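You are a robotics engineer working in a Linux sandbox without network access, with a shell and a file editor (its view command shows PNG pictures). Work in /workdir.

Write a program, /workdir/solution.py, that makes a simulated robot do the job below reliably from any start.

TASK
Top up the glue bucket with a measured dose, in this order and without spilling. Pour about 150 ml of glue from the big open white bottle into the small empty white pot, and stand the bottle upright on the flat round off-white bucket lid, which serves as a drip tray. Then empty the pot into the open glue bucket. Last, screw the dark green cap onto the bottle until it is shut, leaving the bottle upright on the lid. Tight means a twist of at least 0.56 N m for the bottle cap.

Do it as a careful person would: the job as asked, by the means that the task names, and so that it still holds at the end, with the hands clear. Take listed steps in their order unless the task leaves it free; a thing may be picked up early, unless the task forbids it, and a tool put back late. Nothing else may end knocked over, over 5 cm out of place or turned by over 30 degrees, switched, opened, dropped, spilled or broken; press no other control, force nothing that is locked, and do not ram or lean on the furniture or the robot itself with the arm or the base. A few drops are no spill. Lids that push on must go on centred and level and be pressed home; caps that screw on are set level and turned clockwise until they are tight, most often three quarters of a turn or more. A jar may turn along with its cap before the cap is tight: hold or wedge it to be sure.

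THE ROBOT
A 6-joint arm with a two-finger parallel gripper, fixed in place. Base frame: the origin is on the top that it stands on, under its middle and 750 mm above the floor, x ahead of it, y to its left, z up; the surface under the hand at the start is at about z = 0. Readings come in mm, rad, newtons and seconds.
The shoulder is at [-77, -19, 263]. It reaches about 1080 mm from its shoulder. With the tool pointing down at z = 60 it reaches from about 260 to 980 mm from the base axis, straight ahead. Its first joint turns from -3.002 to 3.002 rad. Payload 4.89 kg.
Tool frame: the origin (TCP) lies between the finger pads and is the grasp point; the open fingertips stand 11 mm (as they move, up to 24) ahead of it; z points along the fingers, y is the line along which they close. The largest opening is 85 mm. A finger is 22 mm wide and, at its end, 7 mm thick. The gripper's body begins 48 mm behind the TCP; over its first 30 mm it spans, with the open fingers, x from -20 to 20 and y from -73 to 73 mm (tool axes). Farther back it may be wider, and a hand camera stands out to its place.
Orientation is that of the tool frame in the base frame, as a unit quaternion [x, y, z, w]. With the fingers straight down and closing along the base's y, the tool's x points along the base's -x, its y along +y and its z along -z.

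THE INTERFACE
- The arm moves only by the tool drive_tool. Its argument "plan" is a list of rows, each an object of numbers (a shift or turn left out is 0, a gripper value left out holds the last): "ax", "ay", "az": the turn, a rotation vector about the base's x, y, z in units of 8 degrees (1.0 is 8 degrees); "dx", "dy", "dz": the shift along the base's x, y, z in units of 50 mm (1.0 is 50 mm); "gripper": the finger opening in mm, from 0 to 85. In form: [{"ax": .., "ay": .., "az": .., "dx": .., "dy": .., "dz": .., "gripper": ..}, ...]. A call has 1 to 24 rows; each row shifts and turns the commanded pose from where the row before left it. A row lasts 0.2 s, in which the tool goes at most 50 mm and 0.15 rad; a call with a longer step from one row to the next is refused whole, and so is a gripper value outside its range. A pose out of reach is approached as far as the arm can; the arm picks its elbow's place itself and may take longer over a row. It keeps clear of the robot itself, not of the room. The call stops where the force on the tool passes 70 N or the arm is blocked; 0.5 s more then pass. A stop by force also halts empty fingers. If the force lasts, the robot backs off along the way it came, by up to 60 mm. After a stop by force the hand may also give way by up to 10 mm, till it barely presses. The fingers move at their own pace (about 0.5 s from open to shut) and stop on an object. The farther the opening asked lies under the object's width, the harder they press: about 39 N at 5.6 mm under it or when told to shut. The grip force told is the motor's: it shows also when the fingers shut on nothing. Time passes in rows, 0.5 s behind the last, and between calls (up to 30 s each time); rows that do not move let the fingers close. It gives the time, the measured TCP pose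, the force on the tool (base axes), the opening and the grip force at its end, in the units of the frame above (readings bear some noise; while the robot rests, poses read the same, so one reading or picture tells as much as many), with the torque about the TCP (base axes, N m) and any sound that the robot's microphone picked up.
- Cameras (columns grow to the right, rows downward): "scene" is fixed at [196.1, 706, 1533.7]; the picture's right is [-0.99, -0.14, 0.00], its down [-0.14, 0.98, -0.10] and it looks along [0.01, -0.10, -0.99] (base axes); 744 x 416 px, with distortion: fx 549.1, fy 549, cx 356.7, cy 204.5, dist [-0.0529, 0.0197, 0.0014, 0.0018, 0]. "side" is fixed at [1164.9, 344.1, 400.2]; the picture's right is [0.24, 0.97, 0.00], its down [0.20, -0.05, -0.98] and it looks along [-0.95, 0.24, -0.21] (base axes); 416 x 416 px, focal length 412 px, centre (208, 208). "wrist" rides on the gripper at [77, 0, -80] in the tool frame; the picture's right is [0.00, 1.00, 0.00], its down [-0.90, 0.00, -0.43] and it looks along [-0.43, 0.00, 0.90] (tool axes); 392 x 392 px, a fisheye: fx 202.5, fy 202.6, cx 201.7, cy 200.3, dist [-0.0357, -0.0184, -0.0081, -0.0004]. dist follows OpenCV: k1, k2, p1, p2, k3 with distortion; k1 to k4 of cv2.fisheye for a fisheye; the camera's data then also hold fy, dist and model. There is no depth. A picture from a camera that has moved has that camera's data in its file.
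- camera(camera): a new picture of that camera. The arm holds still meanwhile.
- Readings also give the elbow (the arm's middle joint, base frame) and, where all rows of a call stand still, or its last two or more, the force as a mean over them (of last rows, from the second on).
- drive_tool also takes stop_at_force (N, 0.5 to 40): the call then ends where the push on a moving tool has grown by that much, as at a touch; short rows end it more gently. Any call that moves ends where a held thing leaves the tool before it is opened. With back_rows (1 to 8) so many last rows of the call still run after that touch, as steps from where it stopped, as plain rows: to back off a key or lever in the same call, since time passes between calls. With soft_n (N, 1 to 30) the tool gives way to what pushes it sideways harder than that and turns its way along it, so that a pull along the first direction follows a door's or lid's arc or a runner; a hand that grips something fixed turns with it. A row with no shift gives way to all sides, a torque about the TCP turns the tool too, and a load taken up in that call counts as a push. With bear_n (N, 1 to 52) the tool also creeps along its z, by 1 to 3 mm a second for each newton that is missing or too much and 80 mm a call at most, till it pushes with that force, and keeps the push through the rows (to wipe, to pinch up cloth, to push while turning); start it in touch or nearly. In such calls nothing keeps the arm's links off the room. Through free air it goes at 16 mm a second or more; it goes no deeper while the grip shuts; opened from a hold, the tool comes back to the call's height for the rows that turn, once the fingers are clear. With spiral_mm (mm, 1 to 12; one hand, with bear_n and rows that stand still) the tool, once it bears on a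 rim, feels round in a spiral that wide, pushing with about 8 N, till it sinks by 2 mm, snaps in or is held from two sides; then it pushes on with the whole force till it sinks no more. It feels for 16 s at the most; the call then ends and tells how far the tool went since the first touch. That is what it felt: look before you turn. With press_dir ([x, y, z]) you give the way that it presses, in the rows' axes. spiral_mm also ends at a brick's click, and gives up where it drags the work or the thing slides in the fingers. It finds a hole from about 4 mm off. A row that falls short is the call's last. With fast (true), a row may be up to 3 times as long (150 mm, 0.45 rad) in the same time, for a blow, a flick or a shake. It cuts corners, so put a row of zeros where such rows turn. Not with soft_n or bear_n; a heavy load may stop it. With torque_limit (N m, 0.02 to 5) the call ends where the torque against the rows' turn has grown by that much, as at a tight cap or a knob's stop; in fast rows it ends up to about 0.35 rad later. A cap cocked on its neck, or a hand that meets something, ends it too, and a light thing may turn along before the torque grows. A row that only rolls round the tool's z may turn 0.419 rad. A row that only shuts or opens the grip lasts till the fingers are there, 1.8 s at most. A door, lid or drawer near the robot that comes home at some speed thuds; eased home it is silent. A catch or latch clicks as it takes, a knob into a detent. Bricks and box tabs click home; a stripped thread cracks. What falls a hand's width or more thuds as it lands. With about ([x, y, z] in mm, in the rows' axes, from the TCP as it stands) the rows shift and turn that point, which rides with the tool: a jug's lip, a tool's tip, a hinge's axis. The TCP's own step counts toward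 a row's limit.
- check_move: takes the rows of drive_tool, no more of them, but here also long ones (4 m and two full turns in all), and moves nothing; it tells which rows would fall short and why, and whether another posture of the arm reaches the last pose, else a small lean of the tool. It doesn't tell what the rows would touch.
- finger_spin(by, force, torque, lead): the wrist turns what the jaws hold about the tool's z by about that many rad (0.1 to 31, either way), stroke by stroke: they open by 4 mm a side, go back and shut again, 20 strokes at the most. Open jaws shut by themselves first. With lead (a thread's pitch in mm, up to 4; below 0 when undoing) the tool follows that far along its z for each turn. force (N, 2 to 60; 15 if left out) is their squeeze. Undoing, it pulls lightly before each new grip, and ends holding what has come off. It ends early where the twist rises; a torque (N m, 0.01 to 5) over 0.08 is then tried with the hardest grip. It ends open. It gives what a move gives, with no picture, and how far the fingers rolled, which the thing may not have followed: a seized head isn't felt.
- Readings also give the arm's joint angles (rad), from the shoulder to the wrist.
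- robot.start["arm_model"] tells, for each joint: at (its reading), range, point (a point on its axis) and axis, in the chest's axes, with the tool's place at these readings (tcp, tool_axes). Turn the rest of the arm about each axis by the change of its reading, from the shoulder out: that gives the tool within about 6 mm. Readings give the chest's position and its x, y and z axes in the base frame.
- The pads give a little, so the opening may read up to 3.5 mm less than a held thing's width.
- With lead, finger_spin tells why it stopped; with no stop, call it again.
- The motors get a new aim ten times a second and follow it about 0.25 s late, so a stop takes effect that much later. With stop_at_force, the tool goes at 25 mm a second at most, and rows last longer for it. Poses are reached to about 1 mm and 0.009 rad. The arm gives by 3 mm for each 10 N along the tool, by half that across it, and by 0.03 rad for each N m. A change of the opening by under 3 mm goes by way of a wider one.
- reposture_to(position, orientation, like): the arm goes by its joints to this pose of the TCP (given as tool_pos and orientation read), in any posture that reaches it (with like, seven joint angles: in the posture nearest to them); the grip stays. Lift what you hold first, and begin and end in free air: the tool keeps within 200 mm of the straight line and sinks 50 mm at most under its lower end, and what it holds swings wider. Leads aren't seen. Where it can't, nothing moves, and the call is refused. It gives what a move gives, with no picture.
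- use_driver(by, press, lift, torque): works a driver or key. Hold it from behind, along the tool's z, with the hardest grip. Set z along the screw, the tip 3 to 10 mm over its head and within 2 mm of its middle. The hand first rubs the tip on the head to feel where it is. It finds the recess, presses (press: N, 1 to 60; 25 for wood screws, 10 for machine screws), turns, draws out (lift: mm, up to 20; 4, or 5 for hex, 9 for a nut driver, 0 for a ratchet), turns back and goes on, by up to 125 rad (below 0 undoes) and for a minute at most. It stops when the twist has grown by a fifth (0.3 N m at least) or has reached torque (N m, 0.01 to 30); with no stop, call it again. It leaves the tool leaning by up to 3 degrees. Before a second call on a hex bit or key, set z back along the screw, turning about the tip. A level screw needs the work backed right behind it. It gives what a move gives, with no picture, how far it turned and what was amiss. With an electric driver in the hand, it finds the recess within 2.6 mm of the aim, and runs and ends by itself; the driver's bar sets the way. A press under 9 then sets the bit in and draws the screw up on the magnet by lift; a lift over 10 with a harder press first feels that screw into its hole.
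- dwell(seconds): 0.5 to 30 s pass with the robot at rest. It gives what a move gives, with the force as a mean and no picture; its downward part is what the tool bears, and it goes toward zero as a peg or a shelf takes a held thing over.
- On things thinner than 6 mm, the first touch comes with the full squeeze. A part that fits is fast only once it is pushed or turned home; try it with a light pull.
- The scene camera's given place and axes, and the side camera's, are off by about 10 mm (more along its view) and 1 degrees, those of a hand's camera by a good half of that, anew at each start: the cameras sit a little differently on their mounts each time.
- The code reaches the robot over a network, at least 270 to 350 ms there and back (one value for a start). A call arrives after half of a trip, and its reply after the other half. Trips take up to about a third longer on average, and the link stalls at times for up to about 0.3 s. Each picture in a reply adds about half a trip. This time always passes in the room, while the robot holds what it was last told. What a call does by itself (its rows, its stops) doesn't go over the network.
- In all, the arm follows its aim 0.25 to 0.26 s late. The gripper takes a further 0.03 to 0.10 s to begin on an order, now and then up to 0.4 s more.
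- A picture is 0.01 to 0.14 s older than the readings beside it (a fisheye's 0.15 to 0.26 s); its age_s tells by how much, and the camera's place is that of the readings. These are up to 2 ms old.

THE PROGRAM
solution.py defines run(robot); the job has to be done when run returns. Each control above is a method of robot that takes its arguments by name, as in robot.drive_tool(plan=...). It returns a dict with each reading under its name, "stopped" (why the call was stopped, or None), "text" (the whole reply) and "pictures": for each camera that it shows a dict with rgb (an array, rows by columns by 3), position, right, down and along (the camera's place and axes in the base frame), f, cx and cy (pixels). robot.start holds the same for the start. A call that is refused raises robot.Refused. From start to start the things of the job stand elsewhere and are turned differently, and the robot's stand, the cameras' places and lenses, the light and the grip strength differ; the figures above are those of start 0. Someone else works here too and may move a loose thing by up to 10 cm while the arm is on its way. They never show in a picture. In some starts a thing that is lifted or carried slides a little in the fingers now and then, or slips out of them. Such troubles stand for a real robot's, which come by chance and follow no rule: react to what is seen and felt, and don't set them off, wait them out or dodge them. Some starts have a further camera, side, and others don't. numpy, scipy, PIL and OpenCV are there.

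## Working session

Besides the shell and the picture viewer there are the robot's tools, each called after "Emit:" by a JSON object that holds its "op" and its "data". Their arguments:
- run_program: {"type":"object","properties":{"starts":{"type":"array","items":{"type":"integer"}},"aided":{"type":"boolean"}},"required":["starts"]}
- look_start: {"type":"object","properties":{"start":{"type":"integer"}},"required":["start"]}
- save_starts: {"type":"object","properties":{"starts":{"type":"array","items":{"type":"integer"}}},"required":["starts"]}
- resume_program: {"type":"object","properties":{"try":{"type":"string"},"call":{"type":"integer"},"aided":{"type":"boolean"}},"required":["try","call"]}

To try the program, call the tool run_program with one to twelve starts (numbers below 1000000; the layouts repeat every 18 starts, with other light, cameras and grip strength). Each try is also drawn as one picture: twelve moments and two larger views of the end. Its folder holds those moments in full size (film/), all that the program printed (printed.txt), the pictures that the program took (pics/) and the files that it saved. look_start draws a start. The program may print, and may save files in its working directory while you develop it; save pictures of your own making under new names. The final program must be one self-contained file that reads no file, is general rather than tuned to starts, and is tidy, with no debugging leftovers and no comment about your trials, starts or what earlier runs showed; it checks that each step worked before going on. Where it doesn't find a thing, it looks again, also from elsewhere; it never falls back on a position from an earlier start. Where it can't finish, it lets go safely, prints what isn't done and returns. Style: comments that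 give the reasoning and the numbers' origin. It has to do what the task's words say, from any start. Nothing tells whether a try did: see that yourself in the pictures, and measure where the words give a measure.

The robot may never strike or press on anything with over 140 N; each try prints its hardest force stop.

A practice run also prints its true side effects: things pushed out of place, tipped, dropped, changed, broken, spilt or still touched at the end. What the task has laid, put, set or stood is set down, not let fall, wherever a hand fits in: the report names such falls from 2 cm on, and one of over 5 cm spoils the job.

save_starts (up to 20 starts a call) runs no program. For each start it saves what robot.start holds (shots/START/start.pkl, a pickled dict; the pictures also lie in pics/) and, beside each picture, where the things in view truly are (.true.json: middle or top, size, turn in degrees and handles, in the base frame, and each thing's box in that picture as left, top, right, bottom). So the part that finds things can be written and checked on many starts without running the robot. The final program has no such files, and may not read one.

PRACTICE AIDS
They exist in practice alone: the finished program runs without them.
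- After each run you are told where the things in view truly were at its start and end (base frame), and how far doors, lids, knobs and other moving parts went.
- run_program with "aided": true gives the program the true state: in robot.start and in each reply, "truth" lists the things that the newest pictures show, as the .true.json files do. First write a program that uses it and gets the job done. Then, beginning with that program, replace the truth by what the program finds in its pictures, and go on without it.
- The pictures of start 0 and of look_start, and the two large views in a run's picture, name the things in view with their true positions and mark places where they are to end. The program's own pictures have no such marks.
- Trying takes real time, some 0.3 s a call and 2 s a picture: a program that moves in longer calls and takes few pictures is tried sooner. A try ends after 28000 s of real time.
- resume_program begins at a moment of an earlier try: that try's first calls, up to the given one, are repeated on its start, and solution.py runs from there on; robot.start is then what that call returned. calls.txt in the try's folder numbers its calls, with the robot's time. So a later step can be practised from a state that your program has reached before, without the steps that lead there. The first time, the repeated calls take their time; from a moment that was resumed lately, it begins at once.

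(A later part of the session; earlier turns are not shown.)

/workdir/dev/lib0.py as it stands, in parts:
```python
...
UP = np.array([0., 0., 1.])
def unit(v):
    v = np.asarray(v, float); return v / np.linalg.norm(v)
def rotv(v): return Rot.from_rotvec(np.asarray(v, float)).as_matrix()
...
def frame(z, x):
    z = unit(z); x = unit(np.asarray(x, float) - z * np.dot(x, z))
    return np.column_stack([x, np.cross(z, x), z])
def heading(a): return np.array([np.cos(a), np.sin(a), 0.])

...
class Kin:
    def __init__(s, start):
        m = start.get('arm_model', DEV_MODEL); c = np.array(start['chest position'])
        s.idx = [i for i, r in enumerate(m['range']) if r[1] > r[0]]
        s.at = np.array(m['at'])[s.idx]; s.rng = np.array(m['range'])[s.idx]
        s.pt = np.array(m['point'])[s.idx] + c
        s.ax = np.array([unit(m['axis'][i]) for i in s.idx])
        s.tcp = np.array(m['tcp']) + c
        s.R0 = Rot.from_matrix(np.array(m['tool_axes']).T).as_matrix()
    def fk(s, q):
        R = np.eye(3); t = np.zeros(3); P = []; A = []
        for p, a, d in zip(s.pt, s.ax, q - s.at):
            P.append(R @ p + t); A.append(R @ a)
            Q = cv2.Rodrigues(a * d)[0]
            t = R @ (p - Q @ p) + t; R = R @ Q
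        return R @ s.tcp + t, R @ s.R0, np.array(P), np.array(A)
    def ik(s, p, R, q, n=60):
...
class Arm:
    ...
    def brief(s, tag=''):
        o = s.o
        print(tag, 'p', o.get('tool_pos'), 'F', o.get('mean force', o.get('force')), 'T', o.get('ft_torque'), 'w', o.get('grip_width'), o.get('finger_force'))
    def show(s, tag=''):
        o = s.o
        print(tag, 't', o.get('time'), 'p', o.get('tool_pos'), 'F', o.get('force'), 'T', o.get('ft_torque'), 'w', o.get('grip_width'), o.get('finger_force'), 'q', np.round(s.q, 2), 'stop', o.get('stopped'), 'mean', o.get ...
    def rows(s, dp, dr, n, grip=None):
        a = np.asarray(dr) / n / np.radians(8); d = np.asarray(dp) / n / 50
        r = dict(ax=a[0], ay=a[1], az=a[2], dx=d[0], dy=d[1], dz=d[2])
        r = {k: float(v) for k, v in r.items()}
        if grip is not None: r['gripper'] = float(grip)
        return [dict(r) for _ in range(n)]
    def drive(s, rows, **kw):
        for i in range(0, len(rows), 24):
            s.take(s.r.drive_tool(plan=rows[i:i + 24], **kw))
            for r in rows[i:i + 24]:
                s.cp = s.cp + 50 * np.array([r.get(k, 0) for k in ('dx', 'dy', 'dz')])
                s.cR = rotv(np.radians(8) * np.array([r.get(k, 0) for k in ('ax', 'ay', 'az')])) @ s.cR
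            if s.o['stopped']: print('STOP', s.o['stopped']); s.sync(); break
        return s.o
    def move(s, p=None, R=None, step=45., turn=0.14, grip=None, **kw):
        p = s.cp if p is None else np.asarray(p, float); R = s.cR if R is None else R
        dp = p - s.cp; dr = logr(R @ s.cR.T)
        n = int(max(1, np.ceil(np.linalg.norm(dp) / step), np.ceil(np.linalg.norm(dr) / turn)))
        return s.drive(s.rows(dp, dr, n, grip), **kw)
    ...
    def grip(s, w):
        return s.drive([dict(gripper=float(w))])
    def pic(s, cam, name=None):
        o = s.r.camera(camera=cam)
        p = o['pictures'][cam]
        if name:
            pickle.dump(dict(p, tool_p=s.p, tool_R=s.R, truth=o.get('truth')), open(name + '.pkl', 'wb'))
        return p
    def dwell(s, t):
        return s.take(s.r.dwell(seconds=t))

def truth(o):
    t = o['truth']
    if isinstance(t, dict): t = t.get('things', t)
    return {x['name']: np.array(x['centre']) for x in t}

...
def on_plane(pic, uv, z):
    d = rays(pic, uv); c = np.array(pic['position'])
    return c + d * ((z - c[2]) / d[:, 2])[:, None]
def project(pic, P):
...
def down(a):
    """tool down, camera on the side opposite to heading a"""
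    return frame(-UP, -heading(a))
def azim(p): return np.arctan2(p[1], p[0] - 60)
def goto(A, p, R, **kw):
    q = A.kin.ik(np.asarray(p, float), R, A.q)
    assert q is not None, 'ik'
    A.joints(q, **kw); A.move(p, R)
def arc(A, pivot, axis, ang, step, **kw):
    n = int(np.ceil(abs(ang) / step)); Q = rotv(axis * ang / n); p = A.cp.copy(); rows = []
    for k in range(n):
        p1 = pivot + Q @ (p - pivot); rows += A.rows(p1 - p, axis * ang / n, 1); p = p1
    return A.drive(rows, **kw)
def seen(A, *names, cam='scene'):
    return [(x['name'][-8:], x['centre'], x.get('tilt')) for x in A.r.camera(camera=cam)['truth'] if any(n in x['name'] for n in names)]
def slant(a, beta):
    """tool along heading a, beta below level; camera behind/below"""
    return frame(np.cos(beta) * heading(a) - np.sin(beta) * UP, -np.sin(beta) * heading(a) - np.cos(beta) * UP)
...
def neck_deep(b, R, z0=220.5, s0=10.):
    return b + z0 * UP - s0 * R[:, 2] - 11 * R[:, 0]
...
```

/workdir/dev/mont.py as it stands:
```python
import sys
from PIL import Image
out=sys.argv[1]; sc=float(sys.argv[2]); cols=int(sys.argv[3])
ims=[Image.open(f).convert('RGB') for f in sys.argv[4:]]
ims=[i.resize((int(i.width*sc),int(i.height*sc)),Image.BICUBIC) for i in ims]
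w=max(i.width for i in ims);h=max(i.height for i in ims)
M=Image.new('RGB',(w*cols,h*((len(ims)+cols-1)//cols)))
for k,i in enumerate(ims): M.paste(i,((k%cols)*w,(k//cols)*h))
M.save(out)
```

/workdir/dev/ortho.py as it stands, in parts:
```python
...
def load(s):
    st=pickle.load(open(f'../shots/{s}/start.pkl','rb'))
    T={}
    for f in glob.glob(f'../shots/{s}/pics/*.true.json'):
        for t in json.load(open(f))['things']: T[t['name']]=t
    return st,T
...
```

View /workdir/pics/z.png

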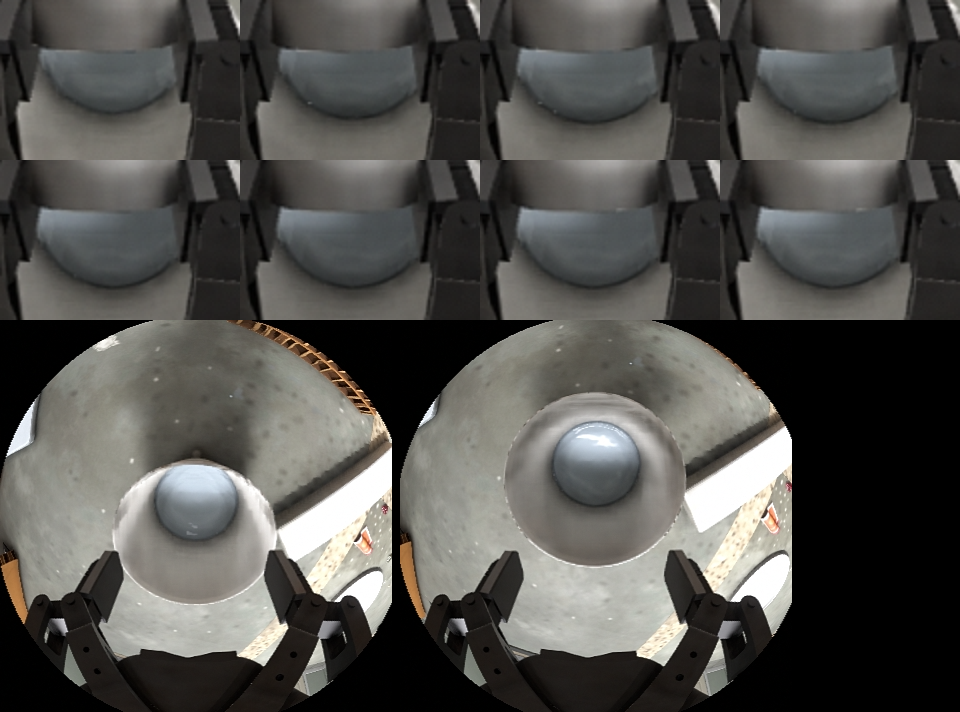

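```bash
cd /workdir/dev; cat > t.py <<'EOF'
exec(open('lib0.py').read())
from scipy.optimize import least_squares
from scipy.ndimage import map_coordinates
def edge(pic,c,z,r0,r1,chan):
    a=np.linspace(0,2*np.pi,90,endpoint=False); rr=np.arange(r0,r1,0.25)
    P=np.array(c)+rr[None,:,None]*np.stack([np.cos(a),np.sin(a),0*a],1)[:,None,:]+z*UP
    uv=project(pic,P.reshape(-1,3)); I=cv2.GaussianBlur(chan,(0,0),0.7)
    v=map_coordinates(I,[uv[:,1],uv[:,0]],order=1).reshape(90,-1)
    g=np.abs(np.gradient(v,axis=1)); k=g.argmax(1)
    return uv.reshape(90,-1,2)[np.arange(90),k]
def fit(pic,uv,z):
    P=on_plane(pic,uv,z)[:,:2]
    f=least_squares(lambda x:np.hypot(*(P-x[:2]).T)-x[2],[*P.mean(0),45],loss='cauchy',f_scale=0.4); return np.round(f.x,1)
for f in ('017_start2/potfull','018_start2/potfull','018_start2/potfull2'):
    p=pickle.load(open(f'../runs/{f}.pkl','rb')); im=p['rgb'].astype(np.float32)
    print(f,np.round(p['position']))
    uv=edge(p,[673,511,0],90,48,62,im.mean(2)); print(' rim',fit(p,uv,90))
    uv=edge(p,[673,511,0],6,36,56,(im[...,2]-im[...,0])/im.mean(2)); print(' pool',[(z,fit(p,uv,z).tolist()) for z in (0,10,20)])
EOF
python3 t.py; grep -n "glue pot" ../runs/002_start16/printed.txt | head -n 2 | cut -c1-300; python3 mont.py ../pics/z.png 1 2 $(ls ../runs/017_start2/pics/*wrist.png | tail -n 1) $(ls ../runs/018_start2/pics/*wrist.png | tail -n 1)
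```

```text
017_start2/potfull [697. 438. 231.]
 rim [680.6 506.1  54.7]
 pool [(0, [681.8, 508.9, 45.4]), (10, [682.4, 505.8, 43.5]), (20, [683.0, 502.7, 41.5])]
018_start2/potfull [698. 438. 200.]
 rim [674.4 512.   58.4]
 pool [(0, [681.3, 508.9, 44.8]), (10, [682.2, 505.3, 42.6]), (20, [683.0, 501.8, 40.4])]
018_start2/potfull2 [686. 475. 201.]
 rim [680.  506.5  55. ]
 pool [(0, [682.2, 507.3, 44.9]), (10, [682.3, 505.7, 42.7]), (20, [682.5, 504.1, 40.5])]
2:[{'name': 'glue refill bottle', 'centre': [707.0, 140.0, 119.0], 'size': [100.0, 100.0, 238.0], 'yaw': 18.0, 'tilt': 0, 'foot_top_z': [0.0, 238.0]}, {'name': 'glue pot', 'centre': [559.0, -57.0, 45.0], 'size': [110.0, 107.0, 90.0], 'yaw': 105.0, 'tilt': 0, 'foot_top_z': [0.0, 90.0]}, {'name': 'buc/workdir/dev/t.py:18: RuntimeWarning: invalid value encountered in divide
  uv=edge(p,[673,511,0],6,36,56,(im[...,2]-im[...,0])/im.mean(2)); print(' pool',[(z,fit(p,uv,z).tolist()) for z in (0,10,20)])
```

```bash
cd /workdir/dev; cat > e12.py <<'EOF'
def run(robot):
    A = Arm(robot)
    a = np.radians(78); u = heading(a); b = np.array([609, 216, 60.])
    be = np.radians(37); R = slant(a, be); g = neck_deep(b, R)
    piv = b + 45 * u; ax = np.cross(UP, u); th = 84
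    off = R.T @ (b + 229 * UP - g)
    def rep():
        F = np.array(A.o['mean force']); neck = A.p + A.R @ off; er = unit(neck - piv)
        p = A.pic('wrist'); im = p['rgb'].astype(float)[255:330, 196:208].mean(1); c = im[:, 2] - im[:, 0]
        k = np.nonzero(c > (c.max() + c[-20:].mean()) / 2)[0].max()
        h = (c.max() + c[-20:].mean()) / 2
        print(th, A.o['time'], np.round([(neck - b) @ u, neck[2] - 60], 1), 'L %.1f Ft %.2f Fr %.2f T %.2f' % (np.linalg.norm(neck - piv), F @ np.cross(ax, er), F @ er, np.array(A.o['ft_torque']) @ ax), A.o['grip_width'], 'edge %.1f' % (255 + k + (c[k] - h) / (c[k] - c[k + 1])))
        return F
    for d, n in ((3, 4), (1, 3), (1, 3), (1, 3), (1, 3)):
        Q = rotv(ax * np.radians(d)); p1 = piv + Q @ (A.cp - piv)
        A.drive(A.rows(p1 - A.cp, ax * np.radians(d), 3 * d)); th += d
        for j in range(n):
            A.dwell(2 if j == 0 else 15); rep()
        print(seen(A, 'refill', 'glue pot', cam='wrist'))
EOF
cat lib0.py e12.py > ../solution.py
```

```text
(no output)
```

Emit:
{"op": "resume_program", "data": {"try": "016_start2", "call": 122, "aided": true}}

```text
start 2: the program ran to its end; ended at 486 s after 42 calls; force stops 0; side effects: glue bottle tipped; glue bottle is still touched; picture: runs/019_start2/film.png
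truly, at the start (base frame, mm): glue refill bottle middle [137.0, 880.0, 119.0], turned 99.0 degrees; glue pot middle [390.0, 830.0, 45.0], turned -63.0 degrees; bucket lid middle [280.0, 620.0, 5.0], turned -180.0 degrees; glue bucket middle [269.0, 323.0, 95.0], turned -172.0 degrees; honeycomb pad middle [399.0, 75.0, 314.0], turned -80.0 degrees; honeycomb pad middle [261.0, 93.0, 314.0], turned -83.0 degrees; honeycomb pad middle [404.0, 77.0, 284.0], turned -80.0 degrees; honeycomb pad middle [262.0, 96.0, 284.0], turned -84.0 degrees; honeycomb pad middle [405.0, 77.0, 254.0], turned -80.0 degrees; honeycomb pad middle [260.0, 93.0, 254.0], turned -82.0 degrees; honeycomb pad middle [403.0, 73.0, 224.0], turned -79.0 degrees; honeycomb pad middle [257.0, 94.0, 224.0], turned -83.0 degrees; honeycomb pad middle [408.0, 69.0, 194.0], turned -80.0 degrees; honeycomb pad middle [256.0, 96.0, 194.0], turned -83.0 degrees; honeycomb pad middle [405.0, 75.0, 164.0], turned -80.0 degrees; honeycomb pad middle [457.0, -111.0, 344.0], turned -81.0 degrees
truly, at the end (base frame, mm): glue refill bottle middle [643.0, 373.0, 108.0], turned 169.0 degrees; glue pot middle [675.0, 519.0, 44.0], turned -98.0 degrees; bucket lid middle [280.0, 620.0, 5.0], turned -180.0 degrees; glue bucket middle [269.0, 323.0, 95.0], turned -172.0 degrees; foam strip middle [494.0, 426.0, 14.0]; honeycomb pad middle [606.0, 250.0, 45.0], turned 174.0 degrees; honeycomb pad middle [606.0, 253.0, 15.0], turned 173.0 degrees; empty sachet middle [402.0, 482.0, 5.0], its own corners [[380.0, 501.0, 0.0], [372.0, 476.0, 1.0], [421.0, 458.0, 4.0], [431.0, 492.0, 0.0]], 76% lying open; wrapper scrap middle [385.0, 414.0, 3.0], turned 180.0 degrees; bucket handle middle [322.0, 330.0, 94.0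], turned to -135.0 degrees (shut -135.0, open 135.0); foam sheet middle [1070.0, 362.0, 8.0]; foil scrap middle [246.0, 485.0, 3.0], turned -180.0 degrees; two-ply block middle [722.0, 44.0, 90.0], turned 175.0 degrees
truly, parts that move: bucket handle turns from -135 (shut) to 135 (open) degrees: -135 at the start, -135 to -135 on the way, -135 at the end
87 285.3 [269.4  56.8] L 231.5 Ft 4.22 Fr -1.27 T -0.06 38.6 edge 303.0
87 301.6 [269.5  56.8] L 231.6 Ft 4.30 Fr -1.08 T -0.14 38.6 edge 302.8
87 317.9 [269.5  56.8] L 231.6 Ft 4.39 Fr -1.09 T -0.09 38.6 edge 303.1
87 334.2 [269.5  56.8] L 231.6 Ft 4.39 Fr -1.07 T -0.06 38.6 edge 303.1
[('l bottle', [643.0, 371.0, 113.0], 88), ('glue pot', [673.0, 511.0, 45.0], 0)]
88 339.5 [270.6  54.1] L 232.0 Ft 0.76 Fr -1.35 T -0.06 38.6 edge 304.5
88 355.7 [270.4  53.7] L 231.7 Ft 2.28 Fr -1.16 T -0.03 38.6 edge 305.7
88 372.0 [270.5  53.5] L 231.7 Ft 3.35 Fr -1.19 T -0.05 38.6 edge 306.0
[('l bottle', [644.0, 371.0, 111.0], 89), ('glue pot', [674.0, 513.0, 45.0], 0)]
89 377.1 [271.4  50.3] L 232.0 Ft 1.65 Fr -1.45 T -0.03 38.1 edge 292.9
89 393.4 [271.5  50.1] L 232.0 Ft 2.52 Fr -1.11 T -0.05 38.1 edge 290.2
89 409.7 [271.5  50. ] L 232.0 Ft 3.09 Fr -0.79 T -0.04 38.1 edge 291.4
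[('l bottle', [644.0, 372.0, 109.0], 89), ('glue pot', [675.0, 519.0, 45.0], 0)]
90 414.7 [271.9  48.3] L 232.0 Ft -3.64 Fr 0.47 T 0.05 38.1 edge 302.5
90 431.1 [271.9  48.3] L 232.0 Ft -3.74 Fr 0.14 T 0.08 38.1 edge 314.6
90 447.3 [271.9  48.2] L 231.9 Ft -3.63 Fr -0.00 T 0.09 38.1 edge 314.9
[('l bottle', [644.0, 372.0, 109.0], 90), ('glue pot', [675.0, 519.0, 44.0], 0)]
91 452.6 [273.3  46. ] L 232.9 Ft -9.14 Fr 0.96 T 0.16 37.7 edge 315.5
91 468.9 [273.1  45.9] L 232.7 Ft -9.05 Fr 0.68 T 0.18 37.7 edge 315.8
91 485.3 [273.1  45.9] L 232.7 Ft -8.96 Fr 0.49 T 0.15 37.7 edge 315.9
[('l bottle', [643.0, 373.0, 108.0], 90), ('glue pot', [675.0, 519.0, 44.0], 0)]
```

```bash
cd /workdir; python3 -c "
from PIL import Image
import glob
f=sorted(glob.glob('runs/019_start2/pics/*wrist.png'))
print(len(f))
M=Image.new('RGB',(1000,600))
for k,x in enumerate([f[i] for i in (4,6,7,8,10,11,12,14,15,16,18,20)]): M.paste(Image.open(x).crop((135,225,270,333)).resize((250,200),Image.BICUBIC),((k%4)*250,(k//4)*200))
M.save('pics/z.png')"; cat runs/019_start2/calls.txt | tail -n 43 | tr '\n' ';'
```

```text
22
122 279.8 s camera;123 282.5 s drive_tool;124 285.3 s dwell;125 285.6 s camera;126 301.6 s dwell;127 301.9 s camera;128 317.9 s dwell;129 318.2 s camera;130 334.2 s dwell;131 334.7 s camera;132 335.1 s camera;133 336.7 s drive_tool;134 339.5 s dwell;135 339.8 s camera;136 355.7 s dwell;137 356.0 s camera;138 372.0 s dwell;139 372.3 s camera;140 372.7 s camera;141 374.3 s drive_tool;142 377.1 s dwell;143 377.4 s camera;144 393.4 s dwell;145 393.7 s camera;146 409.7 s dwell;147 410.0 s camera;148 410.4 s camera;149 411.9 s drive_tool;150 414.7 s dwell;151 415.1 s camera;152 431.1 s dwell;153 431.3 s camera;154 447.3 s dwell;155 447.6 s camera;156 448.0 s camera;157 449.8 s drive_tool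;158 452.6 s dwell;159 452.9 s camera;160 468.9 s dwell;161 469.2 s camera;162 485.3 s dwell;163 485.6 s camera;164 486.1 s camera;
```

View /workdir/pics/z.png

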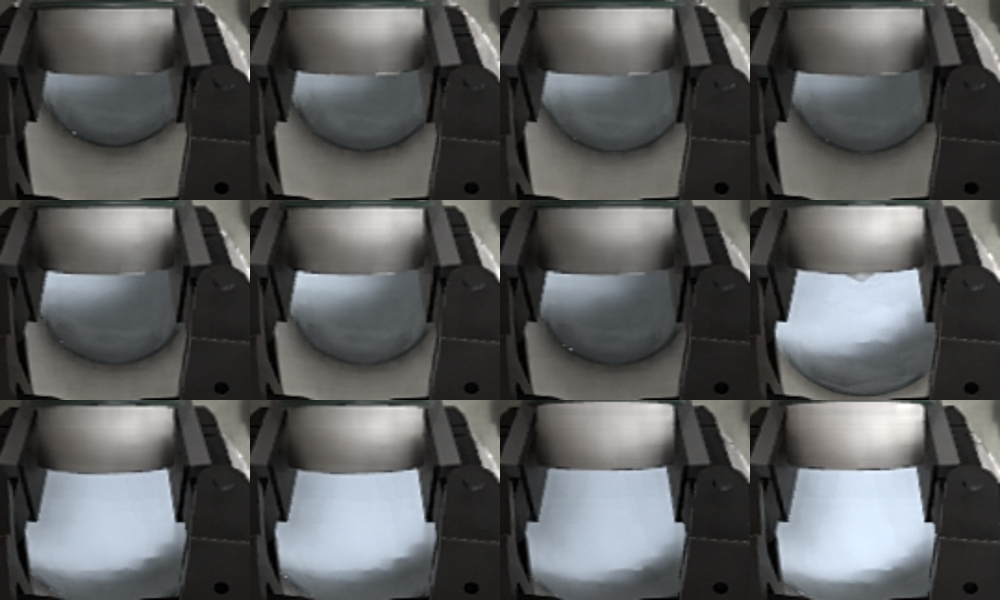

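```bash
cd /workdir/dev; cat >> lib0.py <<'EOF'
def tipto(A, piv, ax, off, th, goal, big=4):
    F = np.array(A.o.get('mean force', A.o['force']))
    while abs(goal - th) > 1e-6:
        d = np.clip(goal - th, -big, big) if th >= 10 else np.clip(goal - th, -2, 2)
        neck = A.cp + A.cR @ off; er = unit(neck - piv)
        corr = er * np.clip((F @ er - np.interp(th, [0, 40, 70], [3, 3, -1])) * 0.15, -1, 1)
        Q = rotv(ax * np.radians(d)); p1 = piv + Q @ (A.cp + corr - piv)
        A.drive(A.rows(p1 - A.cp, ax * np.radians(d), 3) + [dict(dx=0.)] * 4); th += d
        F = np.array(A.o['mean force'])
        assert A.o['grip_width'] > 30
    return th
EOF
cat > e12.py <<'EOF'
def run(robot):
    A = Arm(robot)
    a = np.radians(78); u = heading(a); b = np.array([609, 216, 60.])
    A.move(A.cp - 3 * UP, step=1); A.grip(85)
    be = np.radians(35); R = slant(a, be); g = neck_deep(b, R)
    A.move(g + 5 * UP, R); A.move(g); A.dwell(10); A.brief('zero'); A.grip(0)
    A.move(g + 10 * UP, step=3); A.dwell(10); A.brief('weigh'); A.move(g, step=2); A.dwell(1); A.brief('down')
    piv = b + 45 * u; ax = np.cross(UP, u); off = R.T @ (b + 229 * UP - g)
    th = tipto(A, piv, ax, off, 0, 78)
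    print(A.cp, seen(A, 'refill', cam='wrist'))
    while th < 88:
        Q = rotv(ax * np.radians(1)); p1 = piv + Q @ (A.cp - piv)
        A.drive(A.rows(p1 - A.cp, ax * np.radians(1), 3)); th += 1
        A.pic('wrist'); A.dwell(12)
        F = np.array(A.o['mean force']); neck = A.p + A.R @ off; er = unit(neck - piv); A.pic('wrist')
        print(th, A.o['time'], np.round([(neck - b) @ u, neck[2] - 60], 1), 'Ft %.2f Fr %.2f T %.2f' % (F @ np.cross(ax, er), F @ er, np.array(A.o['ft_torque']) @ ax), A.o['grip_width'])
EOF
cat lib0.py e12.py > ../solution.py
```

```text
(no output)
```

Emit:
{"op": "resume_program", "data": {"try": "012_start2", "call": 36, "aided": true}}

```text
start 2: the program ran to its end; ended at 316 s after 73 calls; force stops 0; side effects: glue bottle tipped; spilled 301 ml or g; glue bottle is still touched; something was spilt; picture: runs/020_start2/film.png
truly, at the start (base frame, mm): glue refill bottle middle [137.0, 880.0, 119.0], turned 99.0 degrees; glue pot middle [390.0, 830.0, 45.0], turned -63.0 degrees; bucket lid middle [280.0, 620.0, 5.0], turned -180.0 degrees; glue bucket middle [269.0, 323.0, 95.0], turned -172.0 degrees; honeycomb pad middle [399.0, 75.0, 314.0], turned -80.0 degrees; honeycomb pad middle [261.0, 93.0, 314.0], turned -83.0 degrees; honeycomb pad middle [404.0, 77.0, 284.0], turned -80.0 degrees; honeycomb pad middle [262.0, 96.0, 284.0], turned -84.0 degrees; honeycomb pad middle [405.0, 77.0, 254.0], turned -80.0 degrees; honeycomb pad middle [260.0, 93.0, 254.0], turned -82.0 degrees; honeycomb pad middle [403.0, 73.0, 224.0], turned -79.0 degrees; honeycomb pad middle [257.0, 94.0, 224.0], turned -83.0 degrees; honeycomb pad middle [408.0, 69.0, 194.0], turned -80.0 degrees; honeycomb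 pad middle [256.0, 96.0, 194.0], turned -83.0 degrees; honeycomb pad middle [405.0, 75.0, 164.0], turned -80.0 degrees; honeycomb pad middle [457.0, -111.0, 344.0], turned -81.0 degrees
truly, at the end (base frame, mm): glue refill bottle middle [644.0, 377.0, 107.0], turned 171.0 degrees; glue pot middle [590.0, 634.0, 45.0], turned -99.0 degrees; bucket lid middle [280.0, 620.0, 5.0], turned -180.0 degrees; glue bucket middle [269.0, 323.0, 95.0], turned -172.0 degrees; foam strip middle [494.0, 426.0, 14.0]; honeycomb pad middle [606.0, 248.0, 45.0], turned 173.0 degrees; honeycomb pad middle [606.0, 253.0, 15.0], turned 173.0 degrees; empty sachet middle [402.0, 482.0, 5.0], its own corners [[380.0, 501.0, 0.0], [372.0, 476.0, 1.0], [421.0, 458.0, 4.0], [431.0, 492.0, 0.0]], 76% lying open; wrapper scrap middle [385.0, 414.0, 3.0], turned 180.0 degrees; bucket handle middle [322.0, 330.0, 94.0], turned to -135.0 degrees (shut -135.0, open 135.0); foam sheet middle [1070.0, 362.0, 8.0]; foil scrap middle [246.0, 485.0, 3.0], turned -180.0 degrees
truly, parts that move: bucket handle turns from -135 (shut) to 135 (open) degrees: -135 at the start, -135 to -135 on the way, -135 at the end
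zero p [609.0, 213.8, 294.8] F [0.02, -0.12, 0.05] T [0.01, 0.03, 0.01] w 85.2 0.0
weigh p [608.6, 214.1, 306.0] F [-0.13, -0.22, 2.9] T [0.06, -0.09, -0.01] w 37.0 43.9
down p [609.9, 213.4, 305.2] F [-1.48, -0.05, 26.85] T [0.29, 0.11, 0.05] w 37.0 44.1
[666.6366035  487.15890023 159.83044092] [('l bottle', [642.0, 367.0, 126.0], 81)]
79 179.0 [273.8  90. ] Ft 3.76 Fr -1.42 T 0.05 37.0
80 194.2 [275.   86.2] Ft 3.50 Fr -1.37 T 0.02 37.0
81 209.5 [276.3  82. ] Ft 3.75 Fr -1.40 T 0.05 37.0
82 224.7 [278.3  78. ] Ft 3.39 Fr -1.11 T 0.09 37.0
83 239.8 [279.2  74.2] Ft 3.78 Fr -1.20 T -0.01 37.0
84 254.9 [280.5  69.6] Ft 3.49 Fr -1.01 T 0.05 37.0
85 270.1 [281.5  66.4] Ft 3.83 Fr -1.09 T -0.02 37.0
86 285.2 [283.4  61.9] Ft 4.14 Fr -1.09 T -0.15 37.0
87 300.4 [283.9  58.1] Ft 3.47 Fr -0.88 T -0.20 37.0
88 315.5 [284.7  53.9] Ft 2.95 Fr -0.71 T 0.01 37.0
```

```bash
cd /workdir; python3 -c "
from PIL import Image
import glob
f=sorted(glob.glob('runs/020_start2/pics/*wrist.png'))[-20:]
M=Image.new('RGB',(1100,720))
for k,x in enumerate(f): M.paste(Image.open(x).crop((100,170,300,334)).resize((220,180),Image.BICUBIC),((k%5)*220,(k//5)*180))
M.save('pics/z.png')"; cat runs/020_start2/calls.txt | tail -n 43 | tr '\n' ';'
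```

```text
67 161.6 s drive_tool;68 163.8 s drive_tool;69 164.2 s camera;70 165.7 s drive_tool;71 166.1 s camera;72 179.0 s dwell;73 179.3 s camera;74 180.8 s drive_tool;75 181.2 s camera;76 194.2 s dwell;77 194.5 s camera;78 196.1 s drive_tool;79 196.5 s camera;80 209.5 s dwell;81 209.8 s camera;82 211.4 s drive_tool;83 211.7 s camera;84 224.7 s dwell;85 225.0 s camera;86 226.5 s drive_tool;87 226.8 s camera;88 239.8 s dwell;89 240.2 s camera;90 241.7 s drive_tool;91 242.0 s camera;92 254.9 s dwell;93 255.2 s camera;94 256.8 s drive_tool;95 257.1 s camera;96 270.1 s dwell;97 270.3 s camera;98 271.9 s drive_tool;99 272.2 s camera;100 285.2 s dwell;101 285.5 s camera;102 287.1 s drive_tool;103 287.4 s camera;104 300.4 s dwell;105 300.7 s camera;106 302.2 s drive_tool;107 302.5 s camera;108 315.5 s dwell;109 315.8 s camera;
```

View /workdir/pics/z.png

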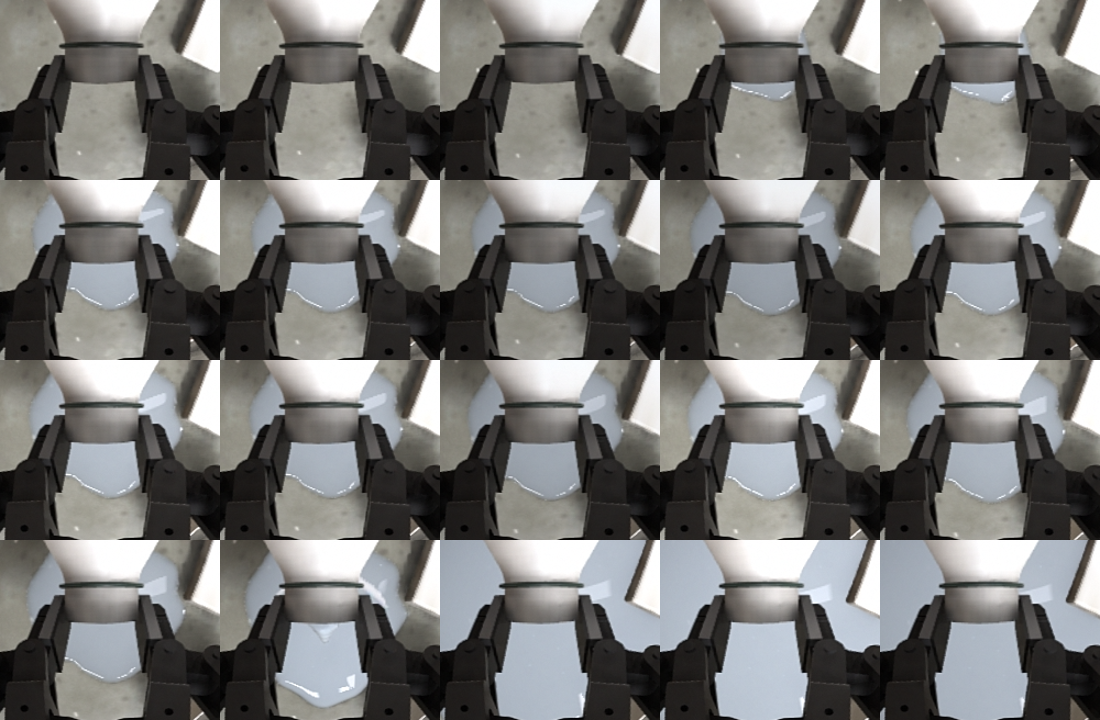

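```bash
cd /workdir/dev; cat >> lib0.py <<'EOF'
def pinch(c, h):
    z = -np.cos(0.1) * UP + np.sin(0.1) * heading(h)
    R = frame(z, heading(h + np.pi / 2)); return c - 53.5 * heading(h) + 88 * UP, R
EOF
cat > e13.py <<'EOF'
def run(robot):
    A = Arm(robot)
    T = truth(robot.start)
    b = T['glue refill bottle'] * [1, 1, 0]; pot = T['glue pot'] * [1, 1, 0]; bk = T['glue bucket'] * [1, 1, 0]
    a = np.radians(152); u = heading(a); dest = bk + u * (88 + 205)
    goto(A, bk + [20, 120, 330], down(1.4)); A.pic('wrist', 'bucket1'); A.move(bk + [20, 120, 260]); A.pic('wrist', 'bucket2'); A.move(bk + [0, 220, 330])
    g, R = pinch(pot, azim(pot))
    goto(A, g - 200 * R[:, 2], R); A.move(g - 40 * R[:, 2], grip=36); A.move(g, step=15); A.grip(0); A.brief('pot')
    A.move(g + 45 * UP, step=10)
    for c in (np.array([300, 620, 0.]), np.array([80, 560, 0.]), dest):
        g, R = pinch(c, azim(c)); A.move(g + 45 * UP, R, step=30)
    A.move(g - 8 * UP, step=2, stop_at_force=3); A.brief('pot down')
    A.grip(36); A.move(g - 100 * R[:, 2]); print(dest, seen(A, 'pot', cam='wrist'))
    A.move([100, 520, 400], grip=85)
    be = np.radians(30); h = azim(b) + 0.6; R = slant(h, be); g = neck_deep(b, R, 220, 6)
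    goto(A, g + 100 * UP - 100 * heading(h), R); A.move(g - 50 * R[:, 2]); A.dwell(8); A.brief('zero'); A.move(g, step=15); A.grip(0); A.brief('neck')
    A.move(g + 20 * UP, step=8); A.dwell(8); A.brief('weigh'); A.pic('wrist', 'held0')
    R2 = slant(a, be)
    A.move(neck_deep(bk + [0, 220, 20], R2, 220, 6), R2, step=20, turn=0.08); A.brief('near')
    A.move(A.cp + 190 * UP, step=20); A.brief('up')
    A.move(neck_deep(bk + 15 * u + 210 * UP, R2, 220, 6), step=20); A.move(A.cp - 70 * UP, step=15); A.dwell(8); A.show('in'); A.pic('wrist', 'held1')
    print(seen(A, 'refill', 'glue b', cam='wrist'), A.cp)
EOF
cat lib0.py e13.py > ../solution.py
cat > t.py <<'EOF'
exec(open('lib0.py').read())
st=pickle.load(open('../shots/0/start.pkl','rb')); K=Kin(st)
b=np.array([284,853,0.]);bk=np.array([319,323,0.]);be=np.radians(30)
a=np.radians(152);u=heading(a);ax=np.cross(UP,u)
q=np.array([1.0,0.4,1.5,1.5,1.5,0])
h=azim(b)+0.6;R=slant(h,be);q=K.ik(neck_deep(b,R,220,6),R,[1.0,0.4,1.8,2.1,0.7,-1.5]);print(q)
R=slant(a,be)
for c in (bk+[0,220,20],bk+[0,220,210],bk+15*u+210*UP,bk+38*u+140*UP):
    g=neck_deep(c,R,220,6);q=K.ik(g,R,q);print(np.round(q,2),np.round(K.fk(q)[2][3:5]).tolist())
piv=bk+88*u+190*UP
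for t in range(0,100,19):
    Q=rotv(ax*np.radians(t)); q=K.ik(piv+Q@(g-piv),Q@R,q);print(t,np.round(q,2))
EOF
python3 t.py
```

```text
[ 0.96171555  0.89350664  1.3579785   3.03894104  0.78765888 -0.61243271]
[ 0.57  0.49  1.62  1.4   0.71 -2.41] [[508.0, 297.0, 438.0], [440.0, 403.0, 438.0]]
[ 0.57  0.35  1.3   0.95  0.71 -2.41] [[508.0, 297.0, 628.0], [440.0, 403.0, 628.0]]
[ 0.22  0.05  1.64  0.76  0.97 -2.74] [[459.0, 95.0, 643.0], [431.0, 219.0, 643.0]]
[ 0.25  0.05  1.82  0.96  0.95 -2.71] [[442.0, 104.0, 572.0], [411.0, 227.0, 572.0]]
0 [ 0.25  0.05  1.82  0.96  0.95 -2.71]
19 [ 0.44 -0.16  1.92  1.29  1.02 -2.35]
38 [ 0.73 -0.24  2.    1.62  1.21 -1.95]
57 [ 1.06 -0.17  2.02  1.85  1.52 -1.59]
76 [ 1.33 -0.    2.01  1.94  1.84 -1.31]
95 [ 1.52  0.23  1.96  1.9   2.12 -1.06]
```

Emit:
{"op": "run_program", "data": {"starts": [0], "aided": true}}

```text
start 0: the program ran to its end; ended at 87 s after 36 calls; force stops 0; side effects: glue bottle is still touched; picture: runs/021_start0/film.png
truly, at the start (base frame, mm): glue refill bottle middle [284.0, 853.0, 119.0], turned 54.0 degrees; glue pot middle [618.0, 678.0, 45.0], turned -1.0 degrees; bucket lid middle [288.0, 659.0, 5.0], turned -175.0 degrees; glue bucket middle [319.0, 323.0, 95.0], turned -172.0 degrees
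truly, at the end (base frame, mm): glue refill bottle middle [306.0, 329.0, 256.0], turned 98.0 degrees; glue pot middle [60.0, 458.0, 45.0], turned 39.0 degrees; bucket lid middle [288.0, 659.0, 5.0], turned -175.0 degrees; glue bucket middle [319.0, 323.0, 95.0], turned -172.0 degrees; honeycomb pad middle [311.0, 93.0, 314.0], turned -83.0 degrees; honeycomb pad middle [312.0, 96.0, 284.0], turned -84.0 degrees; honeycomb pad middle [310.0, 93.0, 254.0], turned -82.0 degrees; honeycomb pad middle [307.0, 94.0, 224.0], turned -83.0 degrees; bucket handle middle [372.0, 330.0, 94.0], turned to -135.0 degrees (shut -135.0, open 135.0); honeycomb pad middle [306.0, 96.0, 194.0], turned -83.0 degrees; honeycomb pad middle [449.0, 75.0, 314.0], turned -80.0 degrees; honeycomb pad middle [454.0, 77.0, 284.0], turned -80.0 degrees; honeycomb pad middle [306.0, 99.0, 164.0], turned -84.0 degrees; honeycomb pad middle [455.0, 77.0, 254.0], turned -80.0 degrees; honeycomb pad middle [453.0, 73.0, 224.0], turned -79.0 degrees; honeycomb pad middle [305.0, 87.0, 135.0], turned -83.0 degrees
truly, parts that move: bucket handle turns from -135 (shut) to 135 (open) degrees: -135 at the start, -135 to -135 on the way, -135 at the end
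pot p [583.7, 636.4, 88.1] F [-0.28, -0.34, 0.89] T [0.14, -0.08, 0.03] w 5.6 36.0
STOP stopped in row 23: the force on the tool changed by as much as was asked; the commanded pose now lies on the row's line, as far along as the tool got
pot down p [60.0, 407.1, 88.8] F [-0.2, -0.5, 0.7] T [0.03, 0.02, 0.02] w 5.6 36.1
[ 60.29635529 460.5551679    0.        ] [('glue pot', [60.0, 458.0, 45.0], 0)]
zero p [297.7, 809.5, 258.9] F [0.04, 0.04, 0.08] T [0.0, 0.03, -0.02] w 85.2 0.0
neck p [283.2, 851.9, 234.1] F [1.45, 0.38, 0.39] T [0.04, -0.04, 0.01] w 38.0 38.9
weigh p [283.2, 852.7, 252.8] F [-0.06, 0.11, -11.41] T [0.0, -0.01, 0.0] w 37.6 36.2
near p [317.5, 542.4, 253.7] F [-1.8, -0.9, -12.2] T [-0.01, 0.06, 0.03] w 37.6 35.9
up p [319.5, 542.3, 442.1] F [0.2, 0.0, -11.1] T [0.03, 0.08, -0.03] w 37.6 35.9
in t 86.4 p [305.5, 330.1, 372.7] F [-0.2, 0.0, -11.3] T [0.0, 0.01, 0.0] w 37.6 36.3 q [ 0.22  0.09  1.78  0.94  0.98 -2.75] stop None mean [0.01, 0.02, -11.46] err [ 0.  -0.1  0.2] [0.3 0.1 0.3]
[('l bottle', [306.0, 329.0, 256.0], 1), ('e bucket', [319.0, 323.0, 95.0], 0)] [305.48750462 330.18472124 372.52627944]
```

```bash
cd /workdir/dev; cat >> lib0.py <<'EOF'
def arcrows(A, p, pivot, axis, ang, n):
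    Q = rotv(axis * ang / n); rows = []
    for k in range(n):
        p1 = pivot + Q @ (p - pivot); rows += A.rows(p1 - p, axis * ang / n, 1); p = p1
    return rows, p
EOF
cat > e14.py <<'EOF'
def run(robot):
    A = Arm(robot)
    bk = np.array([319, 323, 0.]); a = np.radians(152); u = heading(a); ax = np.cross(UP, u); D = np.radians
    R = slant(a, D(30)); g = neck_deep(bk + 37 * u + 140 * UP, R, 220, 6); piv = bk + 87 * u + 190 * UP
    A.move(g, R, step=5); A.dwell(2); A.brief('touch')
    for t in (10, 20, 40, 60, 75, 86):
        th = np.degrees(np.arccos(np.clip((np.trace(A.cR @ R.T) - 1) / 2, -1, 1)))
        arc(A, piv, ax, D(t - th), D(2.5)); A.dwell(2); A.brief(str(t)); print('  ', seen(A, 'refill', cam='wrist'))
    r1, p = arcrows(A, A.cp, piv, ax, D(7), 2); r2, p = arcrows(A, p, piv, ax, -D(7), 2)
    A.drive(r1 + [dict(dx=0.)] * 6 + r2); A.dwell(3); A.brief('pulse'); A.pic('wrist')
    arc(A, piv, ax, -D(86), D(2.5)); A.move(A.cp - 15 * u, step=5); A.dwell(1); A.dwell(10); A.brief('weigh'); print(seen(A, 'refill', 'glue b', cam='wrist'))
EOF
cat lib0.py e14.py > ../solution.py
```

```text
(no output)
```

Emit:
{"op": "resume_program", "data": {"try": "021_start0", "call": 36, "aided": true}}

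```text
start 0: the program ran to its end; ended at 154 s after 29 calls; force stops 0; side effects: glue bottle is still touched; picture: runs/022_start0/film.png
truly, at the start (base frame, mm): glue refill bottle middle [284.0, 853.0, 119.0], turned 54.0 degrees; glue pot middle [618.0, 678.0, 45.0], turned -1.0 degrees; bucket lid middle [288.0, 659.0, 5.0], turned -175.0 degrees; glue bucket middle [319.0, 323.0, 95.0], turned -172.0 degrees
truly, at the end (base frame, mm): glue refill bottle middle [299.0, 332.0, 254.0], turned 101.0 degrees; glue pot middle [60.0, 458.0, 45.0], turned 39.0 degrees; bucket lid middle [288.0, 659.0, 5.0], turned -175.0 degrees; glue bucket middle [319.0, 323.0, 95.0], turned -172.0 degrees; honeycomb pad middle [311.0, 93.0, 314.0], turned -83.0 degrees; honeycomb pad middle [312.0, 96.0, 284.0], turned -84.0 degrees; honeycomb pad middle [310.0, 93.0, 254.0], turned -82.0 degrees; honeycomb pad middle [307.0, 94.0, 224.0], turned -83.0 degrees; bucket handle middle [372.0, 331.0, 94.0], turned to -135.0 degrees (shut -135.0, open 135.0); honeycomb pad middle [306.0, 96.0, 194.0], turned -83.0 degrees; honeycomb pad middle [449.0, 75.0, 314.0], turned -80.0 degrees; honeycomb pad middle [454.0, 77.0, 284.0], turned -80.0 degrees; honeycomb pad middle [306.0, 99.0, 164.0], turned -84.0 degrees; honeycomb pad middle [455.0, 77.0, 254.0], turned -80.0 degrees; honeycomb pad middle [453.0, 73.0, 224.0], turned -79.0 degrees; honeycomb pad middle [305.0, 87.0, 135.0], turned -83.0 degrees
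truly, parts that move: bucket handle turns from -135 (shut) to 135 (open) degrees: -135 at the start, -135 to -135 on the way, -135 at the end
touch p [286.5, 340.4, 372.2] F [0.06, -0.11, -11.42] T [0.02, -0.01, 0.02] w 37.8 35.4
10 p [258.8, 355.2, 378.3] F [1.02, -0.71, -11.43] T [0.06, 0.06, -0.01] w 37.8 34.9
   [('l bottle', [275.0, 346.0, 263.0], 9)]
20 p [229.3, 370.8, 379.6] F [3.03, -1.62, -11.15] T [-0.01, -0.07, 0.01] w 37.8 35.3
   [('l bottle', [263.0, 352.0, 269.0], 19)]
40 p [173.8, 400.9, 362.9] F [4.59, -2.02, -7.54] T [0.07, 0.02, 0.07] w 37.8 35.6
   [('l bottle', [238.0, 365.0, 272.0], 39)]
60 p [124.4, 425.7, 326.9] F [4.43, -1.24, -4.09] T [0.08, -0.03, 0.16] w 37.8 35.3
   [('l bottle', [213.0, 378.0, 266.0], 59)]
75 p [97.1, 440.1, 287.3] F [0.02, 0.31, -0.73] T [-0.07, 0.04, 0.03] w 37.2 35.1
   [('l bottle', [197.0, 387.0, 255.0], 74)]
86 p [83.7, 447.9, 254.6] F [-0.35, 0.54, -1.81] T [-0.06, 0.03, 0.05] w 37.2 35.3
   [('l bottle', [187.0, 392.0, 245.0], 85)]
pulse p [83.3, 448.1, 255.3] F [-0.75, 0.57, -1.5] T [0.02, 0.05, -0.02] w 37.2 34.7
weigh p [298.8, 333.3, 372.3] F [-0.04, 0.03, -8.56] T [0.02, -0.02, 0.0] w 37.2 34.1
[('l bottle', [299.0, 332.0, 254.0], 1), ('e bucket', [319.0, 323.0, 95.0], 0)]
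```

```bash
cd /workdir/dev; tail -n 12 ../runs/022_start0/calls.txt | tr '\n' ';'; cat > e14.py <<'EOF'
def run(robot):
    A = Arm(robot)
    bk = np.array([319, 323, 0.]); a = np.radians(152); u = heading(a); ax = np.cross(UP, u); D = np.radians
    R = slant(a, D(30)); g = neck_deep(bk + 37 * u + 140 * UP, R, 220, 6); piv = bk + 87 * u + 190 * UP
    W = 11.46
    for peak, hold in ((88, 10), (90, 5), (90.5, 3), (91, 3), (91.5, 3), (92, 3), (94, 1), (94, 3)):
        A.move(g, R, step=5)
        arc(A, piv, ax, D(86), D(3.6)); A.dwell(1)
        r1, p = arcrows(A, A.cp, piv, ax, D(peak - 86), 1); r2, p = arcrows(A, p, piv, ax, -D(peak - 86), 1)
        z = A.p[2]
        A.drive(r1 + [dict(dx=0.)] * hold + r2); A.dwell(1); s = seen(A, 'refill', cam='wrist')
        arc(A, piv, ax, -D(86), D(3.6)); A.move(A.cp - 15 * u, step=5); A.dwell(10); w = -A.o['mean force'][2]
        print(peak, hold, 'z86 %.1f W %.2f dW %.2f' % (z, w, W - w), A.o['grip_width'], s, seen(A, 'refill', cam='wrist')); W = w
EOF
cat lib0.py e14.py > ../solution.py
```

```text
54 120.0 s drive_tool;55 122.8 s dwell;56 123.1 s camera;57 126.0 s drive_tool;58 129.8 s dwell;59 130.1 s camera;60 135.9 s drive_tool;61 138.9 s drive_tool;62 140.4 s drive_tool;63 142.2 s dwell;64 153.0 s dwell;65 153.3 s camera;
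```

Emit:
{"op": "resume_program", "data": {"try": "021_start0", "call": 36, "aided": true}}

```text
start 0: the program ran to its end; ended at 340 s after 80 calls; force stops 0; side effects: glue bottle is still touched; picture: runs/023_start0/film.png
truly, at the start (base frame, mm): glue refill bottle middle [284.0, 853.0, 119.0], turned 54.0 degrees; glue pot middle [618.0, 678.0, 45.0], turned -1.0 degrees; bucket lid middle [288.0, 659.0, 5.0], turned -175.0 degrees; glue bucket middle [319.0, 323.0, 95.0], turned -172.0 degrees
truly, at the end (base frame, mm): glue refill bottle middle [298.0, 332.0, 252.0], turned 107.0 degrees; glue pot middle [60.0, 458.0, 45.0], turned 39.0 degrees; bucket lid middle [288.0, 659.0, 5.0], turned -175.0 degrees; glue bucket middle [319.0, 323.0, 95.0], turned -172.0 degrees; honeycomb pad middle [311.0, 93.0, 314.0], turned -83.0 degrees; honeycomb pad middle [312.0, 96.0, 284.0], turned -84.0 degrees; honeycomb pad middle [310.0, 93.0, 254.0], turned -82.0 degrees; honeycomb pad middle [307.0, 94.0, 224.0], turned -83.0 degrees; bucket handle middle [372.0, 331.0, 94.0], turned to -135.0 degrees (shut -135.0, open 135.0); honeycomb pad middle [306.0, 96.0, 194.0], turned -83.0 degrees; honeycomb pad middle [449.0, 75.0, 314.0], turned -80.0 degrees; honeycomb pad middle [454.0, 77.0, 284.0], turned -80.0 degrees; honeycomb pad middle [306.0, 99.0, 164.0], turned -84.0 degrees; honeycomb pad middle [455.0, 77.0, 254.0], turned -80.0 degrees; honeycomb pad middle [453.0, 73.0, 224.0], turned -79.0 degrees; honeycomb pad middle [305.0, 87.0, 135.0], turned -83.0 degrees
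truly, parts that move: bucket handle turns from -135 (shut) to 135 (open) degrees: -135 at the start, -135 to -135 on the way, -135 at the end
88 10 z86 255.9 W 9.78 dW 1.68 37.3 [('l bottle', [187.0, 392.0, 245.0], 85)] [('l bottle', [300.0, 332.0, 255.0], 1)]
90 5 z86 255.5 W 9.11 dW 0.67 36.2 [('l bottle', [188.0, 391.0, 244.0], 85)] [('l bottle', [299.0, 333.0, 253.0], 0)]
90.5 3 z86 255.3 W 9.05 dW 0.06 36.2 [('l bottle', [188.0, 392.0, 243.0], 85)] [('l bottle', [298.0, 333.0, 252.0], 0)]
91 3 z86 255.6 W 9.17 dW -0.12 36.2 [('l bottle', [188.0, 391.0, 244.0], 85)] [('l bottle', [299.0, 332.0, 252.0], 0)]
91.5 3 z86 254.3 W 8.63 dW 0.54 36.2 [('l bottle', [189.0, 391.0, 244.0], 84)] [('l bottle', [298.0, 332.0, 252.0], 0)]
92 3 z86 254.8 W 8.20 dW 0.43 36.2 [('l bottle', [191.0, 390.0, 243.0], 85)] [('l bottle', [298.0, 333.0, 253.0], 0)]
94 1 z86 255.6 W 7.53 dW 0.67 36.2 [('l bottle', [190.0, 389.0, 243.0], 85)] [('l bottle', [299.0, 333.0, 251.0], 0)]
94 3 z86 254.9 W 6.96 dW 0.57 36.2 [('l bottle', [192.0, 389.0, 243.0], 85)] [('l bottle', [298.0, 332.0, 252.0], 0)]
```

```bash
cd /workdir/dev; cat > e14.py <<'EOF'
def run(robot):
    A = Arm(robot)
    bk = np.array([319, 323, 0.]); a = np.radians(152); u = heading(a); ax = np.cross(UP, u); D = np.radians
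    R = slant(a, D(30)); g = neck_deep(bk + 37 * u + 140 * UP, R, 220, 6); piv = bk + 87 * u + 190 * UP
    W = 11.46
    for peak, slow in PLAN:
        A.move(g, R, step=5)
        if slow:
            arc(A, piv, ax, D(80), D(3.6))
            for k in range(80, peak): arc(A, piv, ax, D(1), D(0.34)); A.dwell(5)
        else: arc(A, piv, ax, D(peak), D(3.7)); A.pic('wrist'); A.dwell(1); A.pic('wrist'); A.dwell(12)
        z = A.p[2]; s = seen(A, 'refill', cam='wrist')
        arc(A, piv, ax, -D(peak), D(3.7)); A.move(A.cp - 20 * u, step=5); A.dwell(1); A.dwell(20); w = -A.o['mean force'][2]
        print(peak, slow, 'z %.1f W %.2f dW %.2f' % (z, w, W - w), A.o['grip_width'], s, seen(A, 'refill', cam='wrist')); W = w
EOF
(cat lib0.py e14.py; echo "PLAN = [(82, 0), (84, 0), (86, 0), (86, 0), (87.5, 0), (89, 0), (90, 0)]") > ../solution.py
```

```text
(no output)
```

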